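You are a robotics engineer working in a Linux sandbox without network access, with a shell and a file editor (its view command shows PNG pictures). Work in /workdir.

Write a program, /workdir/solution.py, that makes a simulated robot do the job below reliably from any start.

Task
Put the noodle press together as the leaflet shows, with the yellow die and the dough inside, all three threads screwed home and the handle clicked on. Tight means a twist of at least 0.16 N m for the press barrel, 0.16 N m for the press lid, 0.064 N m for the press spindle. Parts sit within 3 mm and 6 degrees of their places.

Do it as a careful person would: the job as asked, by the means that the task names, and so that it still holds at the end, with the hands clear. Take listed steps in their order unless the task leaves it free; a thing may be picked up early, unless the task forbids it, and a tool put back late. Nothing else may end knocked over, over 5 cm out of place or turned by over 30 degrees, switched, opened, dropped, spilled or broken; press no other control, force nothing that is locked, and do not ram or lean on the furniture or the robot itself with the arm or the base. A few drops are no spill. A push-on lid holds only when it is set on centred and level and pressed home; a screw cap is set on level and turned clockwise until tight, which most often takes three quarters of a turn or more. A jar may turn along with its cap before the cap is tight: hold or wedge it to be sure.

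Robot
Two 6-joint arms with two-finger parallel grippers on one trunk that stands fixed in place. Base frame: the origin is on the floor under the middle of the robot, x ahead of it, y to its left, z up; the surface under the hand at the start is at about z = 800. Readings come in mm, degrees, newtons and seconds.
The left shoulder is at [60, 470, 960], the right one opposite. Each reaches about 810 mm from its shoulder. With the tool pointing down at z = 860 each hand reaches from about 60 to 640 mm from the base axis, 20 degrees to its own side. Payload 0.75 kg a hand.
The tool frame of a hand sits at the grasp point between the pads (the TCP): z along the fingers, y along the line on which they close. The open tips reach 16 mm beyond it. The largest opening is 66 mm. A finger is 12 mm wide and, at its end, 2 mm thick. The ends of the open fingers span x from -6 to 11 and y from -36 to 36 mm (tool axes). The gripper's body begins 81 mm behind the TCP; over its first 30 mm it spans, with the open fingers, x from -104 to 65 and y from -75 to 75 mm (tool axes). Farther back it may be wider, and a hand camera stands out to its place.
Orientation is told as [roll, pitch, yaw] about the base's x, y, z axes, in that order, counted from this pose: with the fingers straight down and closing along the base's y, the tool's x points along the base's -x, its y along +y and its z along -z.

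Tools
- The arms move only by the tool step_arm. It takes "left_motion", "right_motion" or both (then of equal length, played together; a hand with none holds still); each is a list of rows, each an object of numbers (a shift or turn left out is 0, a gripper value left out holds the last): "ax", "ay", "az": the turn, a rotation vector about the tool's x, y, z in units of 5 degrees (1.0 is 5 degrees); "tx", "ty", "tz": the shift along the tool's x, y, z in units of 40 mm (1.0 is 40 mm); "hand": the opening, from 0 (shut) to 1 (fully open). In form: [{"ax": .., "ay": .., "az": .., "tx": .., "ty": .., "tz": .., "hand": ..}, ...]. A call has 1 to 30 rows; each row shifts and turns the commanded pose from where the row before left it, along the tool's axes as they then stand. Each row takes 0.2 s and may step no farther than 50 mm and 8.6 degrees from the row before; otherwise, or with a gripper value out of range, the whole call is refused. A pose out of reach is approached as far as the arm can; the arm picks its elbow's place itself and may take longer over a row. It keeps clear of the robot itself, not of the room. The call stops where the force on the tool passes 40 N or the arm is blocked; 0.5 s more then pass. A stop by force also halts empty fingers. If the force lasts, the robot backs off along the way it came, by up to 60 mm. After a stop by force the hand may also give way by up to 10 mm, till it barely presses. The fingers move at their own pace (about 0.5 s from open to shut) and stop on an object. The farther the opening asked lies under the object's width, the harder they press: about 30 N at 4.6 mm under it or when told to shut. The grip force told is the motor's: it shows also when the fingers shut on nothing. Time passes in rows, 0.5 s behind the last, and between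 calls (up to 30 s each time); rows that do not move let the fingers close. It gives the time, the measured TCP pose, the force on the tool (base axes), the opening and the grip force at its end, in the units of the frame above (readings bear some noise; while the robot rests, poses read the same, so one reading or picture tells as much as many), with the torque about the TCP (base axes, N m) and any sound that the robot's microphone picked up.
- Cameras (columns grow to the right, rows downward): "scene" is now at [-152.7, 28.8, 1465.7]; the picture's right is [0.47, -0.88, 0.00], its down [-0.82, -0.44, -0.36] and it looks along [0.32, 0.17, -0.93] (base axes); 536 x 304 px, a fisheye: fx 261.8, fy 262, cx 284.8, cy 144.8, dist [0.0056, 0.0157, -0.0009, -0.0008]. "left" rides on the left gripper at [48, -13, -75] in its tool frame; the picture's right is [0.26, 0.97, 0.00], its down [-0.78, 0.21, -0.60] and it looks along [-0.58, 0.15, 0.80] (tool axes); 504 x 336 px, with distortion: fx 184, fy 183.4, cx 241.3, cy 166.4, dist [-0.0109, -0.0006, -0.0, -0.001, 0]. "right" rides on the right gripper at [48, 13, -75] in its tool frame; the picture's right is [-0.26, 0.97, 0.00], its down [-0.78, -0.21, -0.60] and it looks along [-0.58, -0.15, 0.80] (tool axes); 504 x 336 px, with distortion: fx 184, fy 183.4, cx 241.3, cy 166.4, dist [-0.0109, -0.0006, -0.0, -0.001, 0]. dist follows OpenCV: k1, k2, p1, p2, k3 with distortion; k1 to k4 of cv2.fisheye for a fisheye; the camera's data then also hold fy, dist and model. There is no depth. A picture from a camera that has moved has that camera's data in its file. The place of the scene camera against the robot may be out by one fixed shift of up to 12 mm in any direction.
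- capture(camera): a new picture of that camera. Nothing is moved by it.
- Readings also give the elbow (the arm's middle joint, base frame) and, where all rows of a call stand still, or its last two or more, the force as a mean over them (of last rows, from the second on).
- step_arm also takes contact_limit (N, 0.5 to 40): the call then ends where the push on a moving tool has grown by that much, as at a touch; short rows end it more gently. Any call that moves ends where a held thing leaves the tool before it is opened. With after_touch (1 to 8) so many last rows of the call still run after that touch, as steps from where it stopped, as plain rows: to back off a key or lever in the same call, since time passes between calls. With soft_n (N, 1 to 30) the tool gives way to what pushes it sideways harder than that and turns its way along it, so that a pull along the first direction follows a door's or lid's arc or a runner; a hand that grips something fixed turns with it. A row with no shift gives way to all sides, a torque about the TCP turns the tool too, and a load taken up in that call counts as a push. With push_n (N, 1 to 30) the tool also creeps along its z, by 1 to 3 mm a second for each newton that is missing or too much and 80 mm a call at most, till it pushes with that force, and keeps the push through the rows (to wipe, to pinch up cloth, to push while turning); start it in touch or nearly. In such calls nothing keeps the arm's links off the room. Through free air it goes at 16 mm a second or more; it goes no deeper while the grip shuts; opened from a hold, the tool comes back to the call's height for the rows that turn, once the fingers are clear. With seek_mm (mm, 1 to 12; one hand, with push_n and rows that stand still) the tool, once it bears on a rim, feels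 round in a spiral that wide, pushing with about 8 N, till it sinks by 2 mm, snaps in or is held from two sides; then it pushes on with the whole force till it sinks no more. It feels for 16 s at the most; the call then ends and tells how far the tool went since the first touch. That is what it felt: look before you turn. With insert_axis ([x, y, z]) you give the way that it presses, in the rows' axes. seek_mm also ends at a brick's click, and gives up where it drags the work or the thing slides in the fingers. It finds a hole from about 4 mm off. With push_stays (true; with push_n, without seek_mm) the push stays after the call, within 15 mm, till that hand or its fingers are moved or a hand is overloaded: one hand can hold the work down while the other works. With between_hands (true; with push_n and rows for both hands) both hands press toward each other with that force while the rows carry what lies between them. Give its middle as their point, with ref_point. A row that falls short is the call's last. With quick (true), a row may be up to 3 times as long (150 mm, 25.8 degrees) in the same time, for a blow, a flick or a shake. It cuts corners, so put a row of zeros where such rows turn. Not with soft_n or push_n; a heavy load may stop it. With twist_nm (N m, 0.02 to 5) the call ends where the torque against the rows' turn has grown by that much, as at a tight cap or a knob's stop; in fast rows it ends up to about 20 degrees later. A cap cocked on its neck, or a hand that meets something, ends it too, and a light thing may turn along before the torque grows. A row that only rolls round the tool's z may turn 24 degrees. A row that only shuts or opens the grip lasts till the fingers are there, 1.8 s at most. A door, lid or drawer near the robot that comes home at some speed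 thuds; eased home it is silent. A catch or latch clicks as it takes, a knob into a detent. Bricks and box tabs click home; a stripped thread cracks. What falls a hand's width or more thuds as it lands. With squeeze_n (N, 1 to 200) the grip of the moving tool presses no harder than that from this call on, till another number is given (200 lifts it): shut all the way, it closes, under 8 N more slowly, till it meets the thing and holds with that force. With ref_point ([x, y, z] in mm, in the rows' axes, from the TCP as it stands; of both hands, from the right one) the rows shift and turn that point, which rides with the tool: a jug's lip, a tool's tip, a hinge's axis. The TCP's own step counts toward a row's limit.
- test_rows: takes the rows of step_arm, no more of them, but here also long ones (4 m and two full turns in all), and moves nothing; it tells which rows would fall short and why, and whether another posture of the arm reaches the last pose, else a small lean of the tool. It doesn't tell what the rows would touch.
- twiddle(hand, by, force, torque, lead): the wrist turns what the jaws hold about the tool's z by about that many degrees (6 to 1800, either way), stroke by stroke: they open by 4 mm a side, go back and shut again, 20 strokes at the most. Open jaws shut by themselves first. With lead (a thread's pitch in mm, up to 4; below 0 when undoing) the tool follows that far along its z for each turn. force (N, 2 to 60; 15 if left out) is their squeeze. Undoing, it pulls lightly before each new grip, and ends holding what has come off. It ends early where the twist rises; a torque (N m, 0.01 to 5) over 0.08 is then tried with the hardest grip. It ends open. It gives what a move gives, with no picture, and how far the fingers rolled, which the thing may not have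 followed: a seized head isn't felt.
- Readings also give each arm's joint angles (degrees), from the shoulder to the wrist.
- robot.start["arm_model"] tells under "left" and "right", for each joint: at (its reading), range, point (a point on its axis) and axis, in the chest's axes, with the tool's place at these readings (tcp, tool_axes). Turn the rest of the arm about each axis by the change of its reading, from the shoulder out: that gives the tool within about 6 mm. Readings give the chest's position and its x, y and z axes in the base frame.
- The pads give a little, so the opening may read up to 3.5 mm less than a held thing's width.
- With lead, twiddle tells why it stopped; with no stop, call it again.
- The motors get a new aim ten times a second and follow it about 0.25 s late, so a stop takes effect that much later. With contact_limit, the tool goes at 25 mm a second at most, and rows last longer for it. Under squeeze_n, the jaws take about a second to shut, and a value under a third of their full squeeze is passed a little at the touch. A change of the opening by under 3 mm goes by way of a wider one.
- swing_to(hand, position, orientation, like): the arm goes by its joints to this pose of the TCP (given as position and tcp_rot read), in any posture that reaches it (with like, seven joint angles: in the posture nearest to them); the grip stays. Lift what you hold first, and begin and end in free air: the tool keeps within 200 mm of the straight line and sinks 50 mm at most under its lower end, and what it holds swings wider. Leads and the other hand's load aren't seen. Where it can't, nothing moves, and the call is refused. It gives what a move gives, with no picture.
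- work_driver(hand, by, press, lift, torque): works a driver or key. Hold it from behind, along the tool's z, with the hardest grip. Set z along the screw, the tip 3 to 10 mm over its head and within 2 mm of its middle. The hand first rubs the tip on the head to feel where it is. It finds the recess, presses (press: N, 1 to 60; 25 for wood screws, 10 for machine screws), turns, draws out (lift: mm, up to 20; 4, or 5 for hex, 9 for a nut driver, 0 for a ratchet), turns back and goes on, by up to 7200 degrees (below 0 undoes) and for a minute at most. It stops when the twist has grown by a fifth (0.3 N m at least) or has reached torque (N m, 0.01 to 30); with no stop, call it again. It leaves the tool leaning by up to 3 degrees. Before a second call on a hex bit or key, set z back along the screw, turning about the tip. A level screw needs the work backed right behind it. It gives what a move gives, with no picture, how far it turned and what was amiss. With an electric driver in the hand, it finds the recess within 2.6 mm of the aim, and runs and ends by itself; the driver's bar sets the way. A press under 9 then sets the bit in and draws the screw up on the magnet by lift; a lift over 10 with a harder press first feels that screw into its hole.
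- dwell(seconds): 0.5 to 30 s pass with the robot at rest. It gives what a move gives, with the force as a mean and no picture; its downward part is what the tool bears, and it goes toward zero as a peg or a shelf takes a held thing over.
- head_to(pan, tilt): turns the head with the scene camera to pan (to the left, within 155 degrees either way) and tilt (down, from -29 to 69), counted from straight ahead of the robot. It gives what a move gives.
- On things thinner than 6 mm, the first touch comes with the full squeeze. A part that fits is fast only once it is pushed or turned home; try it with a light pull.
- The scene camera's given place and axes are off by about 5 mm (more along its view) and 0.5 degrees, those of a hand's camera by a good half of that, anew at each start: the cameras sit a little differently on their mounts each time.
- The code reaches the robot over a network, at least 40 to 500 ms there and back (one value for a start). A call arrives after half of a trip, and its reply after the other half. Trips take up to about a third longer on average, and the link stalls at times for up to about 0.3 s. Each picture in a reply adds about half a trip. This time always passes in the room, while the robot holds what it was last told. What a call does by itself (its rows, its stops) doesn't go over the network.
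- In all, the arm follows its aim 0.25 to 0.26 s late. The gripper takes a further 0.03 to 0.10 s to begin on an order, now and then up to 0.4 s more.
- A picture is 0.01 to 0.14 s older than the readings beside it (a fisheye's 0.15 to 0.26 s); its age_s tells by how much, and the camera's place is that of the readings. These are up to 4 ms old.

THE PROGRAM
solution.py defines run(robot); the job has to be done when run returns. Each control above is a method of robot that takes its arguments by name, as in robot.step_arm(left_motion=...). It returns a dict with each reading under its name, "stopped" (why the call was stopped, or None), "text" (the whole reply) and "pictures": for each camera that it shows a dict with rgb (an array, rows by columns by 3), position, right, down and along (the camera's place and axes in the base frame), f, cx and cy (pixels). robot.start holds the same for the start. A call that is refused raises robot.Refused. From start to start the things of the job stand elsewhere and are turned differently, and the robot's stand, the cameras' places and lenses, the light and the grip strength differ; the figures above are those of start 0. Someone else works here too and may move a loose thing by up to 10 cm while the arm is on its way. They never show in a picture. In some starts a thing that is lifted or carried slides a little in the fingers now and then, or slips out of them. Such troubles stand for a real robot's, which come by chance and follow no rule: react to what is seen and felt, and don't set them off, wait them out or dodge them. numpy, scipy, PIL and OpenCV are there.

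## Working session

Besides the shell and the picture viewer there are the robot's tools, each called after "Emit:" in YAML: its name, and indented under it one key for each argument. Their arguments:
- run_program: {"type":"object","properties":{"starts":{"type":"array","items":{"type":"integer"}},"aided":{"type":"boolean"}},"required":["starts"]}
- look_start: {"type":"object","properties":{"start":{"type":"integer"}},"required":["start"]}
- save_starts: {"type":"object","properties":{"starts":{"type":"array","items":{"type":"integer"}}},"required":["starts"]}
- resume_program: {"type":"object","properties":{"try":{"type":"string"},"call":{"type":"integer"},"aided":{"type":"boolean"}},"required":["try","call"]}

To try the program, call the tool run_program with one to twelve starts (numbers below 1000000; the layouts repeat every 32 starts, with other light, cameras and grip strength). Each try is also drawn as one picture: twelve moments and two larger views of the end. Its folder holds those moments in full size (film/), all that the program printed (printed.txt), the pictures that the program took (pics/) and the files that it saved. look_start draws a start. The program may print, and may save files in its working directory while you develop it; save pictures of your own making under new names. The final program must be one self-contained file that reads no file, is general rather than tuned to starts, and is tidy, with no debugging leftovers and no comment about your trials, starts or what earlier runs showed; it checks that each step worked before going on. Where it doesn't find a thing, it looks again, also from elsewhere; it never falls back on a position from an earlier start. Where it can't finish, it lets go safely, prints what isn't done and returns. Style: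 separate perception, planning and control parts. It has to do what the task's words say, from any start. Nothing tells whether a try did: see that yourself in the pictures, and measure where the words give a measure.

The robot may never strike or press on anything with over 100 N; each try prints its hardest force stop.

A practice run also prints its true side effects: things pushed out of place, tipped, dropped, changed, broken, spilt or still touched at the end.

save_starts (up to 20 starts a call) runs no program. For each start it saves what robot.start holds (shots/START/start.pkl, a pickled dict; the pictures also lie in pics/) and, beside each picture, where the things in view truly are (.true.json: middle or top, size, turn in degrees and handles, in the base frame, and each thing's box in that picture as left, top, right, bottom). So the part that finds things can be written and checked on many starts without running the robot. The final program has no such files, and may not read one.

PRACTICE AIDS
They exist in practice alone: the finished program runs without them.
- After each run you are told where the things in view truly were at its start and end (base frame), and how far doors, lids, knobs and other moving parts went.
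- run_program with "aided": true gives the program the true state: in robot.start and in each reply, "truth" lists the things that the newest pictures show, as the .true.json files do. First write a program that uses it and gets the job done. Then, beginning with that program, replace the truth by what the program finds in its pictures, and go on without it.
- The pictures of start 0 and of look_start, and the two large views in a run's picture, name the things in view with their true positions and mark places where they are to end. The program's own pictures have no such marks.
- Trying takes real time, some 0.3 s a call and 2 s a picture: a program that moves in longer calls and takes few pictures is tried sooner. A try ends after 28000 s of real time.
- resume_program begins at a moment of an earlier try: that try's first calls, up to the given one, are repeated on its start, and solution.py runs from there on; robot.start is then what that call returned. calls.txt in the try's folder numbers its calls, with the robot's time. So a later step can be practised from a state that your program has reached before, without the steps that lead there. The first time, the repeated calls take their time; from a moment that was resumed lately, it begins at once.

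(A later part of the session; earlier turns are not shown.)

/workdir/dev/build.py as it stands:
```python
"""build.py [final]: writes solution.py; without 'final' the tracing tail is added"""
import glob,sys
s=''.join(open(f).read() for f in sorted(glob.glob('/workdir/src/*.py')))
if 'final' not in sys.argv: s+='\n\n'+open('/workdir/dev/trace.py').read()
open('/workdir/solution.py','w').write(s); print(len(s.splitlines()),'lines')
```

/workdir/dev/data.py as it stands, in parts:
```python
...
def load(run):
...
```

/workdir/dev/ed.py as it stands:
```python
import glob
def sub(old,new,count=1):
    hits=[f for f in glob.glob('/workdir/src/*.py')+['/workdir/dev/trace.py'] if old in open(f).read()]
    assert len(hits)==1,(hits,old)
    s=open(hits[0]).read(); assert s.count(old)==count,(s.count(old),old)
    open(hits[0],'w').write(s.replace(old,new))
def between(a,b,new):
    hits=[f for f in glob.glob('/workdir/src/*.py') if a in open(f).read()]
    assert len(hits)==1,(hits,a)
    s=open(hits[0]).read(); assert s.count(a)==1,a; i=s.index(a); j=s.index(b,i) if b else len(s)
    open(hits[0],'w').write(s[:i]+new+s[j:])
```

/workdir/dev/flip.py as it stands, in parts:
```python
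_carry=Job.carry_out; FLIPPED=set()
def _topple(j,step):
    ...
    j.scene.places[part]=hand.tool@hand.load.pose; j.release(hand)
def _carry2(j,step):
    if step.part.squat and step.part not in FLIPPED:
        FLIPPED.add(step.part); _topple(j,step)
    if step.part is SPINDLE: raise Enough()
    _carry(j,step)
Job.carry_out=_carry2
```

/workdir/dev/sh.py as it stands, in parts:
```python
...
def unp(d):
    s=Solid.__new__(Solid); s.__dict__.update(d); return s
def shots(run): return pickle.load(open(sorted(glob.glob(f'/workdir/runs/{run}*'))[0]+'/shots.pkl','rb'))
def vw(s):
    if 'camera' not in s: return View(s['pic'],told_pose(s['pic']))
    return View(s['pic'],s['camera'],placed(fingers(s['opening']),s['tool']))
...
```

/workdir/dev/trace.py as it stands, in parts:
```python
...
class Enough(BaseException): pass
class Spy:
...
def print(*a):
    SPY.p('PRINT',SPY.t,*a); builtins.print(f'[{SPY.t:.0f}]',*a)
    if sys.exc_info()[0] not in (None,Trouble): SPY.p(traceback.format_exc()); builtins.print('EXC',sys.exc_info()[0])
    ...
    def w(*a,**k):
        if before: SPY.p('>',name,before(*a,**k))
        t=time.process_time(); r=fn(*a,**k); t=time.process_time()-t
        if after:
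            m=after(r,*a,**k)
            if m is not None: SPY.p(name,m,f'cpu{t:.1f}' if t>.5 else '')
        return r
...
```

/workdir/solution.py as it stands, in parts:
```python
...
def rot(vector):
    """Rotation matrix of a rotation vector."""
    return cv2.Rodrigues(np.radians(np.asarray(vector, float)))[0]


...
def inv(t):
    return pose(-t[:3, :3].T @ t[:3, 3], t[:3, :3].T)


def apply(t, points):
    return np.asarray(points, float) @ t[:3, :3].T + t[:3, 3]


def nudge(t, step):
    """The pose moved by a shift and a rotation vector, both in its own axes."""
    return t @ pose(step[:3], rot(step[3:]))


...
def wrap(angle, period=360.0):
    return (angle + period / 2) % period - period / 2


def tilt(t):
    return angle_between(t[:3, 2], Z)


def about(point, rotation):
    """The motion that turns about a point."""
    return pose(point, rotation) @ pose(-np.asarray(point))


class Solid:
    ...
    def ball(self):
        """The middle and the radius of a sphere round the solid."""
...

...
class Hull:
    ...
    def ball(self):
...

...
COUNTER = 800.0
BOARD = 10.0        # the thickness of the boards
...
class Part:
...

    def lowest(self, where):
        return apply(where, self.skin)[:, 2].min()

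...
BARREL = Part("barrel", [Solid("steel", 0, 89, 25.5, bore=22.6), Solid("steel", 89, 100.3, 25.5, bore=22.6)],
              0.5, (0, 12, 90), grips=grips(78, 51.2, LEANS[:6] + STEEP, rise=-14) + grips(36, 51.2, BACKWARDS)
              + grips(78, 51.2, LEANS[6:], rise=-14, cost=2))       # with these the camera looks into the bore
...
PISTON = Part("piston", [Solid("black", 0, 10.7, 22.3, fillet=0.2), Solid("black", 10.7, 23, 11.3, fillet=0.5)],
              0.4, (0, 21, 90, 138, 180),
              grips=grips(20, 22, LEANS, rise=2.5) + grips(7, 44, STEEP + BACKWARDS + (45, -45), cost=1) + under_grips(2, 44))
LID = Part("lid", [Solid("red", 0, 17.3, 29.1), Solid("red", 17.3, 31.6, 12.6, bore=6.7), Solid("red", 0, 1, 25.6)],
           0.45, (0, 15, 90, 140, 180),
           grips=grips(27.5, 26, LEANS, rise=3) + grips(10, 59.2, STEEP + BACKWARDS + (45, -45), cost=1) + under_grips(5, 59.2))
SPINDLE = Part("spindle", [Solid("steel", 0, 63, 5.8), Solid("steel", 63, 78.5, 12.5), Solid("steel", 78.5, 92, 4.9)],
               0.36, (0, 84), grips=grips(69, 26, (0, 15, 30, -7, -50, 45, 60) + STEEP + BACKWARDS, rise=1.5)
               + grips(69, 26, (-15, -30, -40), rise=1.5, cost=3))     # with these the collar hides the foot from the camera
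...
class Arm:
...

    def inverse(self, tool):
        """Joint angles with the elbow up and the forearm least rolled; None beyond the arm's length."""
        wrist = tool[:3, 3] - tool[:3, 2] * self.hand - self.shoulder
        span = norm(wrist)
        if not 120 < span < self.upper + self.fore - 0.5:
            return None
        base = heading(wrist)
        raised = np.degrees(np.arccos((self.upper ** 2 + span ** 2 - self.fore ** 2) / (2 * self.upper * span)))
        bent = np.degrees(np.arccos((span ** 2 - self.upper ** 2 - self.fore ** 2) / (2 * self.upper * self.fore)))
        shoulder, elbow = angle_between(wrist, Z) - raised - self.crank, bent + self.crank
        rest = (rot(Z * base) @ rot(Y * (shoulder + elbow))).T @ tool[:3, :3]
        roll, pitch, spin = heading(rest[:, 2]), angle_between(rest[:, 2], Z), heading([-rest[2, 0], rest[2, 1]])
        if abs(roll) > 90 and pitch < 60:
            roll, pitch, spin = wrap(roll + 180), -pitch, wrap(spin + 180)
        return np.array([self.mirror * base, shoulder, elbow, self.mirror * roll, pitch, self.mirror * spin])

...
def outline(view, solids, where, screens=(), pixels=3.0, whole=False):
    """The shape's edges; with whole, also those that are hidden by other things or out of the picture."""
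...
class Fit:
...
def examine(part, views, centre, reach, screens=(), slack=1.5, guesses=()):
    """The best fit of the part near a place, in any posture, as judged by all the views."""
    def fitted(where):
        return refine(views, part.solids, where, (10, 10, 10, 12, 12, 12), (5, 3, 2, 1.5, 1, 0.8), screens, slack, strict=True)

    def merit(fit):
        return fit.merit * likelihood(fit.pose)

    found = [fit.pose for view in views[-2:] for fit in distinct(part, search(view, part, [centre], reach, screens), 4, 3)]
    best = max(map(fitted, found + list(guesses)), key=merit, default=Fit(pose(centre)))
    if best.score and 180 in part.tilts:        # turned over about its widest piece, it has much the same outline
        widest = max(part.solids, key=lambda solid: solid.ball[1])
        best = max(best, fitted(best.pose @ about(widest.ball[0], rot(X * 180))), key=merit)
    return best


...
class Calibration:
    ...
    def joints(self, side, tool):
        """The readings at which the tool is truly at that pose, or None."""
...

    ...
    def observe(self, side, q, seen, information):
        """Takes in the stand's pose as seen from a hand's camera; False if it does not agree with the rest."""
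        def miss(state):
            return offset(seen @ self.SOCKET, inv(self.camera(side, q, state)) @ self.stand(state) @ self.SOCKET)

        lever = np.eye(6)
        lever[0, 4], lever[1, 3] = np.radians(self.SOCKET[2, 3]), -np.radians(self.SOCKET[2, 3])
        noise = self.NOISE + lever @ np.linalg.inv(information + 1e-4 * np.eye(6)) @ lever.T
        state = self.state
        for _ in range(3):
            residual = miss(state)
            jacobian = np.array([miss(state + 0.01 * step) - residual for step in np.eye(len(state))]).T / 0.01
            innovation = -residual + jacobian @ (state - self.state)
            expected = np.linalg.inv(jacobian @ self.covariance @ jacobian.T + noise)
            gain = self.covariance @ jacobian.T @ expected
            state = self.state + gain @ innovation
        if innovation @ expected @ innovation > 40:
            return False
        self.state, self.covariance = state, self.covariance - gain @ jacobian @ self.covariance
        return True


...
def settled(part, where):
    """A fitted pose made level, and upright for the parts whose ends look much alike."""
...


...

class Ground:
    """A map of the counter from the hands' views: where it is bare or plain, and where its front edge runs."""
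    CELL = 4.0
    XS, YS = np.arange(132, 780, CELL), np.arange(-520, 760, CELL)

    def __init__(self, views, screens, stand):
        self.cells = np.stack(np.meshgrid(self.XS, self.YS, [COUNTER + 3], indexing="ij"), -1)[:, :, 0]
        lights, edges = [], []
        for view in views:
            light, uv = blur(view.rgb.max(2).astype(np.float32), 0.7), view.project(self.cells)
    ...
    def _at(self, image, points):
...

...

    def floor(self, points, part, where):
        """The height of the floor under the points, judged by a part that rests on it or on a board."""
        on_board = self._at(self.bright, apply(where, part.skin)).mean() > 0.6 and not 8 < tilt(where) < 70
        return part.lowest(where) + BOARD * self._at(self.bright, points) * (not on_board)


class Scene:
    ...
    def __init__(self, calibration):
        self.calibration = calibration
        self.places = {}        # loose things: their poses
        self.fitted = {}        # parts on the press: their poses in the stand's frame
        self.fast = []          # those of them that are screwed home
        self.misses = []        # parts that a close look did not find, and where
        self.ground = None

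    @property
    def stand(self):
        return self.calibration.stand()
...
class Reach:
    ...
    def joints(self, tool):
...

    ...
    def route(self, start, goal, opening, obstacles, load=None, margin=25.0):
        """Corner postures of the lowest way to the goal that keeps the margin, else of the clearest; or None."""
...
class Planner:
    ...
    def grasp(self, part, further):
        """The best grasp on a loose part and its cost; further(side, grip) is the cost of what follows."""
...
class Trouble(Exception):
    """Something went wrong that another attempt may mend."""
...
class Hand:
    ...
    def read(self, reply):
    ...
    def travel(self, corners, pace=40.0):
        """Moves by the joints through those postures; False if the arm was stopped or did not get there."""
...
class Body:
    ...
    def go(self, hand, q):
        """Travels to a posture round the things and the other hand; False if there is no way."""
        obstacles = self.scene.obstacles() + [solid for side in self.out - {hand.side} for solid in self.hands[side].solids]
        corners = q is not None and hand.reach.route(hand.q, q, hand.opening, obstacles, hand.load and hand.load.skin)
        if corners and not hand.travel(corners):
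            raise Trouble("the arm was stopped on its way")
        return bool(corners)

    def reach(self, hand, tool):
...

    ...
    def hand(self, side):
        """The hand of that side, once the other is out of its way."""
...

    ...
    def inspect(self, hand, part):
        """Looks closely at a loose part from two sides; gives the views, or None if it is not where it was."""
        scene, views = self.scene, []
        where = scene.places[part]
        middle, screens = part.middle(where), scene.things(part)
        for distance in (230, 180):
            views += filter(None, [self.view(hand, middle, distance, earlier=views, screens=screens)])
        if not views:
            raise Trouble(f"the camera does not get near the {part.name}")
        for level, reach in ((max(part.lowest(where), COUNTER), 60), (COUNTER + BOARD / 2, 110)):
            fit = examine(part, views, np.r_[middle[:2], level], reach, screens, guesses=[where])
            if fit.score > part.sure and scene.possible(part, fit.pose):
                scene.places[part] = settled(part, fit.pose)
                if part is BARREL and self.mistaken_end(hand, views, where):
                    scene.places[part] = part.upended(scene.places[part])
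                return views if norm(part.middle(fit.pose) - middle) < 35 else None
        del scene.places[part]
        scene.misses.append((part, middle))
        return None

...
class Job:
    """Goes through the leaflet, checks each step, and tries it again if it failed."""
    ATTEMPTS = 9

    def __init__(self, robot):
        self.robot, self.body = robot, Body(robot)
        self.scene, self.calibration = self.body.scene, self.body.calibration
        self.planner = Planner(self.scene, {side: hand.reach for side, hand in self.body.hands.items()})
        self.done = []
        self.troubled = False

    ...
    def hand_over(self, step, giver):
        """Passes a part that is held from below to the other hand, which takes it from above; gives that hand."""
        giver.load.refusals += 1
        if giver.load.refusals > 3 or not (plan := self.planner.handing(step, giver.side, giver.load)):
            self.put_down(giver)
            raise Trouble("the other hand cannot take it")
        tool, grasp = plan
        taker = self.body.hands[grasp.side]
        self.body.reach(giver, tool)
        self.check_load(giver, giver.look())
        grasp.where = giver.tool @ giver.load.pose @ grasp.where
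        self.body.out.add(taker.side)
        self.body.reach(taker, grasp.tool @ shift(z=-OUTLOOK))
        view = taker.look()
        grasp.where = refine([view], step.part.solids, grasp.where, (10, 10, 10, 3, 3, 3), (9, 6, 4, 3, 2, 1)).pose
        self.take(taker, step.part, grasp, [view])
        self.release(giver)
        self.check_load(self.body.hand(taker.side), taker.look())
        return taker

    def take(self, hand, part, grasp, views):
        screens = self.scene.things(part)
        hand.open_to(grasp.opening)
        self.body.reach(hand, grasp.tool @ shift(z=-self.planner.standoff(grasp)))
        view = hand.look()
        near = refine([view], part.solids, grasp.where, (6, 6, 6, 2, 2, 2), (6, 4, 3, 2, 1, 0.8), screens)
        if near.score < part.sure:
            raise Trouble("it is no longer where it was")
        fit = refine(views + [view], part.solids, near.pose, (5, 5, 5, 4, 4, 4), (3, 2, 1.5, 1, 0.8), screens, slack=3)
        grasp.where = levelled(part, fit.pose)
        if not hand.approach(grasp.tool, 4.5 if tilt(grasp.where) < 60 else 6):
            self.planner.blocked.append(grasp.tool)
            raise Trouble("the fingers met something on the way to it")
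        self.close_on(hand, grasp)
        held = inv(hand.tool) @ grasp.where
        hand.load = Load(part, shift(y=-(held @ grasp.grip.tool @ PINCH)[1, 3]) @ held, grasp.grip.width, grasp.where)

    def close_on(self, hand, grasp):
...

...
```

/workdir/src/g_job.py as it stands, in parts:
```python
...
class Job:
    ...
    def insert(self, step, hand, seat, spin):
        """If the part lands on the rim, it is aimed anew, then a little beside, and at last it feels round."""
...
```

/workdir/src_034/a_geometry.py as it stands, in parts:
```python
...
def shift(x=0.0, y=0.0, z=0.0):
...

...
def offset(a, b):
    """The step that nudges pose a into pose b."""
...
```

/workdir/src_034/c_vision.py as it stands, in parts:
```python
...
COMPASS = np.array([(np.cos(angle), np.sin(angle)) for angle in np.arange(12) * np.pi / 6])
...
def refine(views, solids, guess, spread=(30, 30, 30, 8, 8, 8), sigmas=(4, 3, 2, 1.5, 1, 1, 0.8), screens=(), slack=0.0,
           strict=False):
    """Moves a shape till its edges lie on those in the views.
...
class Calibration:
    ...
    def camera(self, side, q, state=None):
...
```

```bash
cd /workdir; sed -n '/> hand_over piston t=654/,/PRINT 713.9/p' runs/035_start145/log.txt | cut -c1-330; echo; W=150 dev/s 035_start145 '> hand_over lid' 'PRINT 1310' 40 | grep -v '^sight rel\|^stroke'
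```

```text
> hand_over piston t=654.8 cpu=247
handing at [ 302.    0. 1060.] z[ 0.  -1.  -0.2] x[-0.7 -0.1  0.7] right w22 lean15 tool-tilt15 hd75 cpu12.3
route 2 cpu1.6
  #254 676.1 step {'left_mo': 30} [505.5, 347.9, 1223.1] [-32.9, -13.3, 35.3] F [0.8, -0.5, 2.6] T [0.01, 0.13, -0.03] o 42.8 21.4  
  #255 683.0 step {'left_mo': 30} [579.0, 199.1, 1169.6] [72.1, 9.5, -114.6] F [0.4, -0.8, 1.3] T [0.01, 0.07, 0.02] o 42.7 20.7  
  #256 689.4 step {'left_mo': 28} [286.5, -1.8, 1056.3] [-75.0, 45.6, 8.0] F [0.1, -1.1, 1.1] T [0.04, 0.0, 0.13] o 42.7 20.4  
  #257 capture left 64
refit_held piston s0.61 sh0.84 d[ 1.3  0.2 -0.3  0.5  0.4 -0.1] [ 299.4  -16.2 1054. ] t90 T[ 298  -13 1059] t89 y-6 z232 
  #258 697.4 step {'right_m': 30} [275.4, -153.9, 1041.1] [100.8, -23.1, -32.9] F [0.4, 0.4, 1.7] T [0.08, -0.02, 0.01] o 66.0 0.1  
  #259 698.4 step {'right_m': 1} [275.8, -154.1, 1039.8] [100.6, -23.0, -33.0] F [0.4, 0.5, 1.2] T [0.02, -0.04, 0.03] o 66.0 0.1  
  #260 capture right 65
refine pick n1 s0.67 sh1.00 d[ 3.9  4.9 -1.9  0.3 -0.2 -0. ] 
  #261 700.1 step {'right_m': 1} [275.8, -153.9, 1038.3] [100.2, -23.0, -32.8] F [0.5, -0.2, 0.2] T [0.07, -0.09, 0.0] o 40.0 0.1  
  #262 702.6 step {'right_m': 6} [304.1, -93.6, 1064.1] [101.9, -22.6, -33.4] F [-1.1, -2.8, 0.6] T [0.06, -0.06, 0.04] o 40.0 0.0  
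  #263 capture right 66
refine pick n1 s0.69 sh1.00 d[-0.9 -1.4 -0.1 -0.5  0.3 -0. ] 
refine pick n2 s0.68 sh1.00 d[ 0.  -0.  -0.  -0.1 -0.  -0. ] 
  #264 704.5 step {'right_m': 2} [310.2, -80.4, 1039.8] [95.1, -22.9, -31.2] F [-1.2, -3.1, 0.0] T [0.04, -0.06, 0.05] o 40.0 0.1  
  #265 705.7 step {'right_m': 2} [314.0, -71.1, 1041.6] [95.1, -23.1, -30.8] F [-1.7, -2.1, 1.1] T [-0.06, 0.09, -0.04] o 40.0 0.0  
  #266 708.8 step {'right_m': 9, 'contact': 6} [322.1, -59.9, 1045.6] [95.3, -22.6, -31.3] F [-0.5, -2.7, 1.4] T [-0.1, 0.01, 0.05] o 40.0 0.1  
  #267 711.7 step {'right_m': 7, 'contact': 6} [326.0, -56.9, 1041.0] [94.3, -22.9, -31.4] F [-0.1, 0.9, -0.6] T [0.08, -0.05, 0.0] o 40.1 0.5 stopped in row 7 (right hand): the force on the tool changed by as much as was asked; the commanded pose now lies on the row's line, as far along as the tool got 
  #268 712.9 step {'right_m': 2} [326.7, -57.2, 1021.3] [87.8, -22.6, -29.1] F [0.0, 0.2, -3.0] T [0.07, -0.02, 0.06] o 40.0 0.0  
  #269 713.9 step {'right_m': 1} [326.9, -57.2, 1023.3] [88.3, -22.7, -29.3] F [0.9, -0.1, -1.0] T [-0.06, 0.06, -0.01] o 40.0 0.0  
bears True z1015.6 
approach False [ 11.7 -40.3 -10.5  11.4   3.9   0.1] 
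PRINT 713.9 piston: the fingers met something on the way to it

> hand_over lid t=1104.1
handing at [302 0 1060] z[0 -1 -0.2] x[-0.7 0.1 -0.7] right w26 lean30 tool-tilt30 hd-75
PRINT 1113.7 lid: the arm was stopped on its way
> carry_out lid t=1117.7
@92 examine lid r60 s0.70 [331.1 370.7 821] t171 T[332 360 825] t180 y133 z10
@94 examine lid r60 s0.76 [335.3 371.6 826.9] t175 T[332 360 825] t180 y133 z10
direct inf none
relay 3.00 left w59.2 lean180 tool-tilt5 hd-6
@95 refine pick n1 s0.97 sh1.00 d[-4.2 0.4 1.5 1.6 1.9 0.1] 
refine pick n3 s0.84 sh1.00 d[0 0.1 0.2 1.6 0.3 0.1] 
approach True [0.9 -1.3 0 0.6 0.3 0.4] 
@96 refit_held lid s0.78 sh1.00 d[1.1 0.3 -1.5 -1.6 -5.7 0.1] [330.2 370.7 877.9] t178 T[332 359 877] t180 y133 z62 
> hand_over lid t=1173.3
handing at [302 0 1060] z[0 -0.9 -0.5] x[-1 0 0] right w26 lean30 tool-tilt30 hd-75
@97 refit_held lid s0.81 sh0.98 d[1.6 0.3 1 1.2 -3.4 -0] [305.5 -18.3 1041.8] t120 T[295 -27 1044] t119 y152 z201 
@98 refine pick n1 s0.27 sh1.00 d[1 2 -2.7 -0.6 2.7 0] 
@99 refine pick n1 s0.23 sh1.00 d[-0.6 0.1 0.5 2.1 -2.5 -0] 
PRINT 1196.4 lid: it is no longer where it was
> carry_out lid t=1202.4
> hand_over lid t=1208.2
handing at [302 0 1060] z[0 -0.9 -0.5] x[-1 0 0] right w26 lean30 tool-tilt30 hd-75
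@100 refit_held lid s0.81 sh0.98 d[0 0 0 0 0 -0] [300.6 -17.7 1053.2] t119 T[290 -26 1056] t118 y152 z213 
@101 refine pick n1 s0.11 sh1.00 d[-3.5 2.3 0.8 -0.8 1.2 0] 
@102 refine pick n1 s0.13 sh1.00 d[3.1 -1 -4 -2.3 -2.3 -0] 
PRINT 1232.4 lid: it is no longer where it was
> carry_out lid t=1238.5
> hand_over lid t=1249.9
handing at [302 0 1060] z[0 -0.9 -0.5] x[-1 0 0] right w26 lean30 tool-tilt30 hd-75
@103 refit_held lid s0.80 sh0.98 d[0 0 0 0 0 -0] [301.2 -16.8 1048.5] t119 T[291 -25 1051] t118 y153 z208 
@104 refine pick n1 s0.13 sh1.00 d[0.5 2.5 -2.7 0.3 0.8 -0] 
@105 refine pick n1 s0.09 sh1.00 d[-0.7 -0.1 1 0.2 0.2 0] 
PRINT 1272.8 lid: it is no longer where it was
> carry_out lid t=1278.8
> hand_over lid t=1290.2
> put_down 
resting_place [324 296 825.8] t180
@106 refit_held lid s0.75 sh0.98 d[0 -0.1 -0.1 0.2 0 -0] [324.4 296 854.2] t179 T[324 285 854] t179 y114 z37 
lower 17.7 (to -26) miss[-4.8 1.6] touch[317.1 299.5 852.9] 
PRINT 1310.1 lid: the other hand cannot take it
> hand_over lid t=1350.6
```

```bash
cd /workdir; sed -n 1,60p dev/sh.py; sed -n '/^def refine/,/^def distinct/p' src/c_vision.py
```

```text
"""sh.py RUN i j k ... [raw] [z=half_mm]: shots with their fits -> dev/m.png"""
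from lib import *
def unp(d):
    s=Solid.__new__(Solid); s.__dict__.update(d); return s
def shots(run): return pickle.load(open(sorted(glob.glob(f'/workdir/runs/{run}*'))[0]+'/shots.pkl','rb'))
def vw(s):
    if 'camera' not in s: return View(s['pic'],told_pose(s['pic']))
    return View(s['pic'],s['camera'],placed(fingers(s['opening']),s['tool']))
if __name__=='__main__':
    S=shots(sys.argv[1]); ims=[]; idx=[int(a) for a in sys.argv[2:] if a.lstrip('-').isdigit()]
    zoom=[float(a[2:]) for a in sys.argv if a.startswith('z=')]
    for i in idx:
        s=S[i]; v=vw(s); sc=1.25 if len(idx)>1 else 2.4
        M=np.array([[sc,0,sc/2-.5],[0,sc,sc/2-.5]]); size=(int(v.size[0]*sc),int(v.size[1]*sc))
        if zoom and s['fits']:
            n,sol,w=s['fits'][-1 if 'first' not in sys.argv else 0]; sol=[unp(d) for d in sol]
            c=apply(v.camera@w,np.mean([x.ball[0] for x in sol],0)); uv=v.project(c); k=200/(zoom[0]*v.focal[0]/norm(c-v.eye))
            M=np.array([[k,0,200-k*uv[0]],[0,k,200-k*uv[1]]]); size=(400,400)
        im=cv2.warpAffine((255*(v.rgb/255.)**.7).astype(np.uint8),M,size,flags=cv2.INTER_CUBIC)
        if 'raw' not in sys.argv:
            for n,sol,w in s['fits']:
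                l=outline(v,[unp(d) for d in sol],v.camera@w)
                for u,t in l.uv@M[:,:2].T+M[:,2]: cv2.circle(im,(int(u*16),int(t*16)),10,(0,255,255) if n=='press' else (0,255,0),-1,cv2.LINE_AA,4)
        cv2.putText(im,str(i),(4,16),0,.55,(255,255,0),1); ims.append(im)
    tile(ims,3 if zoom else 2 if len(ims)>1 else 1)
def refine(views, solids, guess, spread=(30, 30, 30, 8, 8, 8), sigmas=(4, 3, 2, 1.5, 1, 1, 0.8), screens=(), slack=0.0,
           strict=False):
    """Moves a shape till its edges lie on those in the views.

    spread tells how far the guess may be off, slack how far the other cameras may be off against the last.
    """
    prior = np.diag(1 / np.square(np.concatenate([spread, np.full(3 * len(views) - 3, max(slack, 1e-3))])))
    where, shifts = guess, np.zeros((len(views), 3))
    information, lines = 0 * prior, []
    for sigma in sigmas:
        lines = [(k, view, outline(view, solids, where @ pose(shifts[k]), screens)) for k, view in enumerate(views)]
        lines = [(k, view, line) for k, view, line in lines if len(line) >= 8]
        if not lines:
            return Fit(guess)
        for _ in range(2):
            information, pull = 0 * prior, np.zeros(len(prior))
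            for k, view, line in lines:
                moves = [0 * line.points + axis for axis in (X, Y, Z)] + [line.points @ skew for skew in SKEWS]
                moved = view.project(apply(where, line.points + shifts[k] + 0.01 * np.array(moves + [0 * line.points])))
                line.uv = moved[-1]
                pixels = 0.8 + (sigma - 0.8) * np.clip(view.focal[0] / norm(apply(where, solids[0].ball[0]) - view.eye), 0.4, 2)
                error, faith = find_edges(view, line.uv, line.normals, pixels)
                jacobian = np.zeros((len(line), len(prior) + 3))
                jacobian[:, :6] = ((moved[:-1] - line.uv) * line.normals).sum(2).T / 0.01
                jacobian[:, 6 + 3 * k:9 + 3 * k] = jacobian[:, :3]
                jacobian = jacobian[:, :-3]
                weight = faith * np.where(line.inside == line.outside, 0.4, 1) / (1.5 * pixels) ** 2
                information += jacobian.T @ (jacobian * weight[:, None])
                pull += jacobian.T @ (weight * error)
            back = np.concatenate([offset(where, guess), -shifts[:-1].ravel()])
            step = np.linalg.solve(information + prior, pull + prior @ back)
            where = nudge(where, step[:6])
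            shifts[:-1] += step[6:].reshape(-1, 3)
    shares = [line.share for _, _, line in lines]
    scores, evidence = np.array([agreement(view, solids, line, strict) for _, view, line in lines]).T
    return Fit(where, np.average(scores, weights=shares), max(shares), evidence.sum(), information[:6, :6])


def likelihood(where):
    """Things mostly stand the right way up."""
    return 1.0 - 0.08 * ramp(tilt(where), 35, 60) - 0.24 * ramp(tilt(where), 100, 150)


def search(view, part, centres, reach, screens=()):
    """Tries the part's postures at all places within reach of the centres; gives fits, the best first."""
    distance = np.median([norm(centre - view.eye) for centre in centres])
    scale = min(1.0, distance / view.focal[0] / 2.4)
    clear = 1 - view.covered(view.screens + list(screens))

    def shrunk(image):
        small = cv2.resize(image, None, fx=scale, fy=scale, interpolation=cv2.INTER_AREA)
        return cv2.copyMakeBorder(small, *[BORDER] * 4, cv2.BORDER_CONSTANT, value=0)

    def small(uv):
        return np.round((uv + 0.5) * scale - 0.5 + BORDER).astype(int)

    lab = cv2.resize(view.lab, None, fx=scale, fy=scale, interpolation=cv2.INTER_AREA)
    grain = cv2.copyMakeBorder(edge_directions(lab, 2.0), *[BORDER] * 4, cv2.BORDER_CONSTANT, value=0)
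    maps = [grain @ np.float32(direction) * shrunk(clear) for direction in COMPASS]
    maps = np.array(maps + [shrunk(view.colours[solid.colour] * clear) for solid in part.solids])
    found = []
    for centre in centres:
        corners = small(view.project(centre + reach * np.array([X + Y, X - Y, Y - X, -X - Y]) + Z * part.height / 3))
        low, high = np.maximum(corners.min(0), BORDER), np.minimum(corners.max(0), np.array(maps.shape[:0:-1]) - BORDER)
        if (high - low).min() < 2 or maps[12:, low[1] - 6:high[1] + 6, low[0] - 6:high[0] + 6].max((1, 2)).min() < 0.4:
            continue
        windows = np.lib.stride_tricks.sliding_window_view(maps, tuple(high - low)[::-1], axis=(1, 2))
        limit = np.array(windows.shape[2:0:-1]) - 1
        for posture in part.postures:
            where = pose(centre) @ posture
            line = outline(view, part.solids, where, pixels=2 / scale, whole=True)
            middle = view.project(part.middle(where))
            on, inner = (np.clip(small(uv) - small(middle) + low, 0, limit)
                         for uv in (line.uv, line.uv - line.normals * 1.3 / scale))
            bins = np.round(np.arctan2(line.normals[:, 1], line.normals[:, 0]) * 12 / np.pi).astype(int) % 12
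            edges = np.tensordot(np.float32(line.weights / line.weights.sum()), windows[bins, on[:, 1], on[:, 0]], 1)
            votes = edges * windows[12 + line.inside[::2].clip(0), inner[::2, 1], inner[::2, 0]].mean(0)
            peak = np.array(np.unravel_index(votes.argmax(), votes.shape)[::-1]) + low
            place = view.on_level(middle + (peak - small(middle)) / scale, part.middle(where)[2])
            found.append(Fit(pose(place - part.middle(where)) @ where, votes.max() * likelihood(where)))
    return sorted(found, key=lambda fit: -fit.score)


def distinct(part, fits, count, per_place):
```

```bash
cd /workdir/dev; OMP_NUM_THREADS=1 python3 sh.py 035_start145 98 101 102 65 2>&1 | tail -3
```

```text
(no output)
```

View /workdir/dev/m.png

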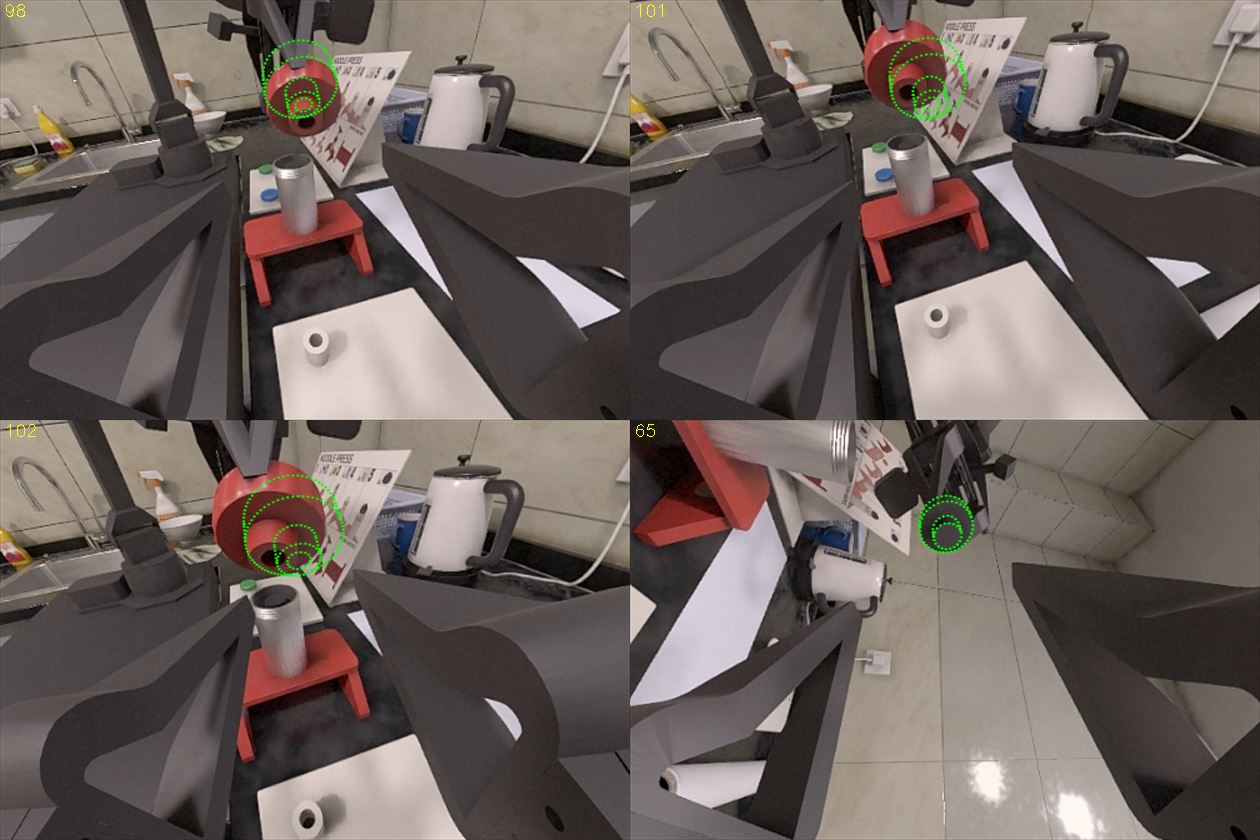

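```bash
cd /workdir/dev; grep -n "^COMPASS" ../src/*.py; cat > /tmp/ho.py <<'E'
import sys; sys.path.insert(0,'/workdir/dev')
from sh import *
import time
S=shots('035_start145')
for i in (98,101,104,102,65,68):
    s=S[i]; v=vw(s); n,sol,w=s['fits'][0]; sol=[unp(d) for d in sol]; w=v.camera@w
    t=time.time()
    fits=[refine([v],sol,w@shift(*(far*b)),(12,12,12,3,3,3),(6,4,3,2,1)) for far,b in [(0,COMPASS[0])]+list(product((14,28),COMPASS[::2]))]
    b=max(fits,key=lambda f:f.score)
    print(i,np.round([f.score for f in fits],2),np.round(offset(w,b.pose),1),round(time.time()-t,1))
E
OMP_NUM_THREADS=1 python3 /tmp/ho.py; grep -n "def joints" -A4 ../src/c_vision.py; grep -n "calibration.joints\|\.inverse(" ../src/*.py | cut -c1-170
```

```text
../src/c_vision.py:8:COMPASS = np.array([(np.cos(angle), np.sin(angle)) for angle in np.arange(12) * np.pi / 6])
98 [0.26 0.82 0.03 0.06 0.06 0.16 0.15 0.53 0.   0.03 0.08 0.   0.  ] [ 0.9  0.6 20.   2.2 -3.6  0. ] 0.9
101 [0.1  0.07 0.   0.04 0.12 0.8  0.15 0.   0.04 0.05 0.19 0.8  0.12] [-18.  -12.2   2.9   1.4   2.    0. ] 0.7
104 [0.12 0.06 0.   0.   0.12 0.8  0.14 0.   0.03 0.03 0.15 0.78 0.11] [-21.9 -12.    6.2   0.9   2.8  -0. ] 0.7
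102 [0.1  0.14 0.   0.   0.11 0.74 0.32 0.   0.08 0.05 0.07 0.08 0.11] [-16.9  -8.9   9.4   4.1   3.1  -0. ] 0.9
65 [0.67 0.68 0.22 0.44 0.35 0.42 0.28 0.   0.   0.15 0.13 0.09 0.  ] [ 0.3  0.  -0.5  0.2 -0.2 -0. ] 0.6
68 [0.66 0.67 0.65 0.42 0.49 0.28 0.34 0.17 0.   0.13 0.   0.01 0.04] [ 0.1 -0.  -0.2 -0.2  0.8  0. ] 0.6
447:    def joints(self, side, tool):
448-        """The readings at which the tool is truly at that pose, or None."""
449-        true = self.arms[side].inverse(tool)
450-        return None if true is None else true - self.errors(side, true - self.errors(side, true))
451-
../src/c_vision.py:449:        true = self.arms[side].inverse(tool)
../src/e_planning.py:59:        q = self.calibration.joints(self.side, tool)
../src/e_planning.py:124:            lifted = self.calibration.joints(self.side, pose(inward * (drawn + further) + Z * max(height - tool[2, 3], 0)) @ tool)
../src/f_control.py:124:        path = [self.calibration.joints(self.side, nudge(start, step * (k + 1) / count)) for k in range(count)]
../src/f_control.py:198:        q = self.calibration.joints(self.side, shift(z=-depth) @ self.tool)
```

```bash
cd /workdir; W=150 dev/s 035_start150 '> carry_out piston t=[67]' 'PRINT 705' 40 | grep -v '^sight rel\|^stroke' | tail -12; echo; W=150 dev/s 035_start148 '> hand_over lid' 'PRINT 848' 40 | grep -v '^sight rel\|^stroke'; grep -n -B6 'PRINT 705' runs/035_start150/log.txt | cut -c1-220
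```

```text
@92 refit_held lid s0.76 sh1.00 d[1.4 0.3 0.8 0.5 -2.1 0] [449.8 87.5 868] t178 T[443 91 867] t180 y161 z51 
> hand_over lid t=840.9
handing at [358 150 1060] z[0 -0.9 -0.5] x[-1 0 0] right w26 lean30 tool-tilt30 hd-75
@93 refit_held lid s0.72 sh1.00 d[0.3 -0.1 0.5 -0.1 0.2 -0] [355.4 130.8 1050.9] t120 T[348 133 1050] t121 y-139 z207 
@94 refine pick n1 s0.82 sh1.00 d[-2.7 1.3 0.6 1.2 2 -0] 
@95 refine pick n1 s0.79 sh1.00 d[1.2 -0.2 0.2 -0.1 -0.7 -0] 
refine pick n2 s0.80 sh1.00 d[0 0 0 0.1 0.1 0] 
approach True [0.2 0.1 -0.2 -0.3 -0.1 0.3] 
@96 refit_held lid s0.84 sh0.83 d[0.5 -0.4 -0.3 0 3.1 0] [356.6 130.8 1050.6] t125 T[348 135 1050] t120 y-139 z207 
> set_on lid t=879.3
@97 refit_held lid s0.72 sh0.79 d[2.6 0.1 -0.1 0.2 -2.9 -0] [255.7 86.3 1025.2] t3 T[246 90 1024] t6 y-130 z205 
find_press s0.84 sh0.45 d[0.9 -0.1 0.9 -0.1 0 0.1]

> hand_over lid t=785.7
handing at [406 -150 980] z[0 -0.9 -0.5] x[-0.7 -0.4 0.6] right w26 lean50 tool-tilt50 hd-75
@96 refit_held lid s0.91 sh0.98 d[0 0 -0.2 -0.3 -0.9 -0] [404.6 -167.4 962.9] t118 T[403 -170 963] t117 y-178 z124 
@97 refine pick n1 s0.67 sh1.00 d[-2.4 4.6 1.8 1.4 1.1 -0] 
@98 refine pick n1 s0.63 sh1.00 d[-0.2 -0.1 0.7 -0.1 -0.3 -0] 
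refine pick n2 s0.65 sh1.00 d[-0.2 0 0 0.1 0.4 -0] 
approach True [-1 0.5 1 0.1 -0.1 0.1] 
@99 refit_held lid s0.65 sh0.87 d[2.3 -0.2 0.6 -0.5 0.5 -0] [408.6 -168.1 958.6] t119 T[402 -168 956] t117 y-177 z117 
> set_on lid t=828.2
> put_down 
resting_place [468 -100 825.8] t0
@100 refit_held lid s0.72 sh0.86 d[0.4 -0.2 0.1 -0.4 -0.6 -0] [471.5 -102.9 856.5] t0 T[466 -102 856] t2 y50 z39 
lower 0.8 (to -26) miss[-2.9 1.9] touch[465.4 -98.7 840.6] 
PRINT 848.3 lid: it cannot be set on the way it is held
484-approach True [-0.7 -0.1 -0.7 -0.2 -0.3  0.4] 
485-  #317 703.7 step {'left_mo': 1} [500.2, 64.4, 829.6] [3.2, 44.0, 115.3] F [-2.0, 1.9, 0.6] T [0.06, -0.04, 0.01] o 20.5 20.0  
486-  #318 705.3 step {'left_mo': 5} [499.2, 64.7, 875.7] [3.1, 43.5, 115.1] F [-0.9, -0.9, -1.7] T [-0.03, -0.06, 0.08] o 20.5 20.3  
487-  #319 capture left 80
488-refit_held piston s0.66 sh0.57 d[ 0.6 -0.1 -0.8  0.7  0.4  0. ] [511.4  53.6 860.3] t1 T[504  58 860] t0 y137 z48 
489-route NO ROUTE cpu1.3
490:PRINT 705.3 piston: there is no way for the arm
```

```bash
cd /workdir; cat > /tmp/e1.py <<'E'
import sys; sys.path.insert(0,'/workdir/dev')
from ed import *
sub('''    def inverse(self, tool):
        """Joint angles with the elbow up and the forearm least rolled; None beyond the arm's length."""''',
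'''    def inverse(self, tool, like=None):
        """Joint angles with the elbow up and the forearm least rolled, or rolled like in a posture; None beyond the arm's length."""''')
sub('''        if abs(roll) > 90 and pitch < 60:
''','''        if abs(roll) > 90 and pitch < 60 if like is None else abs(wrap(roll - self.mirror * like[3])) > 90:
''')
sub('''    def joints(self, side, tool):
        """The readings at which the tool is truly at that pose, or None."""
        true = self.arms[side].inverse(tool)
''','''    def joints(self, side, tool, like=None):
        """The readings at which the tool is truly at that pose, or None."""
        true = self.arms[side].inverse(tool, like)
''')
sub('''nudge(start, step * (k + 1) / count)) for k in range(count)]''','''nudge(start, step * (k + 1) / count), self.q) for k in range(count)]''')
sub('''self.calibration.joints(self.side, shift(z=-depth) @ self.tool)''','''self.calibration.joints(self.side, shift(z=-depth) @ self.tool, self.q)''')
sub('''        corners = q is not None and hand.reach.route(hand.q, q, hand.opening, obstacles, hand.load and hand.load.skin)
        if corners and not hand.travel(corners):
            raise Trouble("the arm was stopped on its way")
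        return bool(corners)
''','''        for _ in range(3):
            corners = q is not None and hand.reach.route(hand.q, q, hand.opening, obstacles, hand.load and hand.load.skin)
            if not corners or hand.travel(corners):
                return bool(corners)
            if hand.reply["stopped"]:
                break
        raise Trouble("the arm was stopped on its way")
''')
sub('''        grasp.where = refine([view], step.part.solids, grasp.where, (10, 10, 10, 3, 3, 3), (9, 6, 4, 3, 2, 1)).pose
''','''        grasp.where = find_in_other_hand(view, step.part, grasp.where).pose
''')
sub('''class Ground:
''','''def find_in_other_hand(view, part, guess):
    """The fit of a part that is held out by the other arm; the two arms may disagree by some centimetres."""
    fits = [refine([view], part.solids, guess @ shift(x, y), (12, 12, 12, 3, 3, 3), (6, 4, 3, 2, 1))
            for x, y in product(range(-24, 25, 12), repeat=2)]
    return max(fits, key=lambda fit: fit.score)


class Ground:
''')
sub('''    if best.score and 180 in part.tilts:        # turned over about its widest piece, it has much the same outline
        widest = max(part.solids, key=lambda solid: solid.ball[1])
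        best = max(best, fitted(best.pose @ about(widest.ball[0], rot(X * 180))), key=merit)
''','''    if best.score and 180 in part.tilts:
        best = max(best, fitted(part.overturned(best.pose)), key=merit)
''')
sub('''    def lowest(self, where):
''','''    def overturned(self, where):
        """The pose turned over about the widest piece, which has much the same outline."""
        return where @ about(max(self.solids, key=lambda solid: solid.ball[1]).ball[0], rot(X * 180))

    def lowest(self, where):
''')
sub('''        on_board = self._at(self.bright, apply(where, part.skin)).mean() > 0.6 and not 8 < tilt(where) < 70
        return''','''        on_board = self.over_board(part, where) and not 8 < tilt(where) < 70
        return''')
sub('''    def floor(self, points, part, where):
''','''    def over_board(self, part, where):
        return self._at(self.bright, apply(where, part.skin)).mean() > 0.6

    def way_up(self, part, where):
        """Of a pose and the overturned one, that which rests better on the floor."""
        level = COUNTER + BOARD * self.over_board(part, where)
        return min(where, part.overturned(where), key=lambda posture: abs(part.lowest(posture) - level))

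    def floor(self, points, part, where):
''')
sub('''        self.ground = None

    @property
    def stand''','''        self.elusive = set()    # parts on which the fingers closed in vain
        self.ground = None

    @property
    def stand''')
sub('''                scene.places[part] = settled(part, fit.pose)
                if part is BARREL and self.mistaken_end''','''                scene.places[part] = settled(part, fit.pose)
                if part is PISTON and part in scene.elusive:        # its stem hardly shows against its disc
                    scene.places[part] = scene.ground.way_up(part, scene.places[part])
                if part is BARREL and self.mistaken_end''')
sub('''        self.close_on(hand, grasp)
        held = inv(hand.tool) @ grasp.where
''','''        self.scene.elusive.add(part)
        self.close_on(hand, grasp)
        self.scene.elusive.remove(part)
        held = inv(hand.tool) @ grasp.where
''')
sub('ATTEMPTS = 9','ATTEMPTS = 10')
E
python3 /tmp/e1.py && python3 dev/build.py && python3 -c "import ast;ast.parse(open('solution.py').read())"; grep -n "joints\|def go\|'go'" dev/trace.py | cut -c1-160
```

```text
2733 lines
```

```bash
cd /workdir; python3 - <<'E'
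s=open('dev/flip.py').read()
s=s[:s.index('def _carry2')]+'''def _carry2(j,step):
    on=int(abs(sum(j.robot.start['left_position'])+sum(j.robot.start['right_position']))*10+.5)%3==0
    if on and step.part in (PISTON,LID) and step.part not in FLIPPED:
        FLIPPED.add(step.part); _topple(j,step)
    if on and step.part is SPINDLE: raise Enough()
    _carry(j,step)
Job.carry_out=_carry2
'''
open('dev/flip.py','w').write(s)
E
python3 dev/build.py; cat dev/flip.py >> solution.py; python3 -c "import ast;ast.parse(open('solution.py').read())"; grep -n "class Spy" -A12 dev/trace.py | cut -c1-200 | head -30; grep -n "Enough" dev/trace.py | cut -c1-160; cp -r src src_036
```

```text
2733 lines
7:class Spy:
8-    def __init__(s,robot):
9-        s._r=robot; s.start=robot.start; s.Refused=robot.Refused; s.f=open('log.txt','w',buffering=1); s.n=0; s.truth={}; s._note(robot.start); s.shots=[]; s.t=0; s.job=None; s.depth=0
10-    def _note(s,rep):
11-        for t in rep.get('truth') or []: s.truth[NAMES.get(t['name'],t['name'])]=t
12-    def p(s,*a): builtins.print(*a,file=s.f)
13-    def __getattr__(s,name):
14-        fn=getattr(s._r,name)
15-        def call(**kw):
16-            if s.t>2600: raise Enough()
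17-            rep=fn(**kw); s._note(rep); s.t=rep.get('t',s.t)
18-            if name!='test_rows': s.n+=1
19-            side=kw.get('hand') or ('left' if 'left_motion' in kw else 'right' if 'right_motion' in kw else 'left' if name=='dwell' else None)
6:class Enough(BaseException): pass
16:            if s.t>2600: raise Enough()
96:    except Enough: builtins.print('cut short')
```

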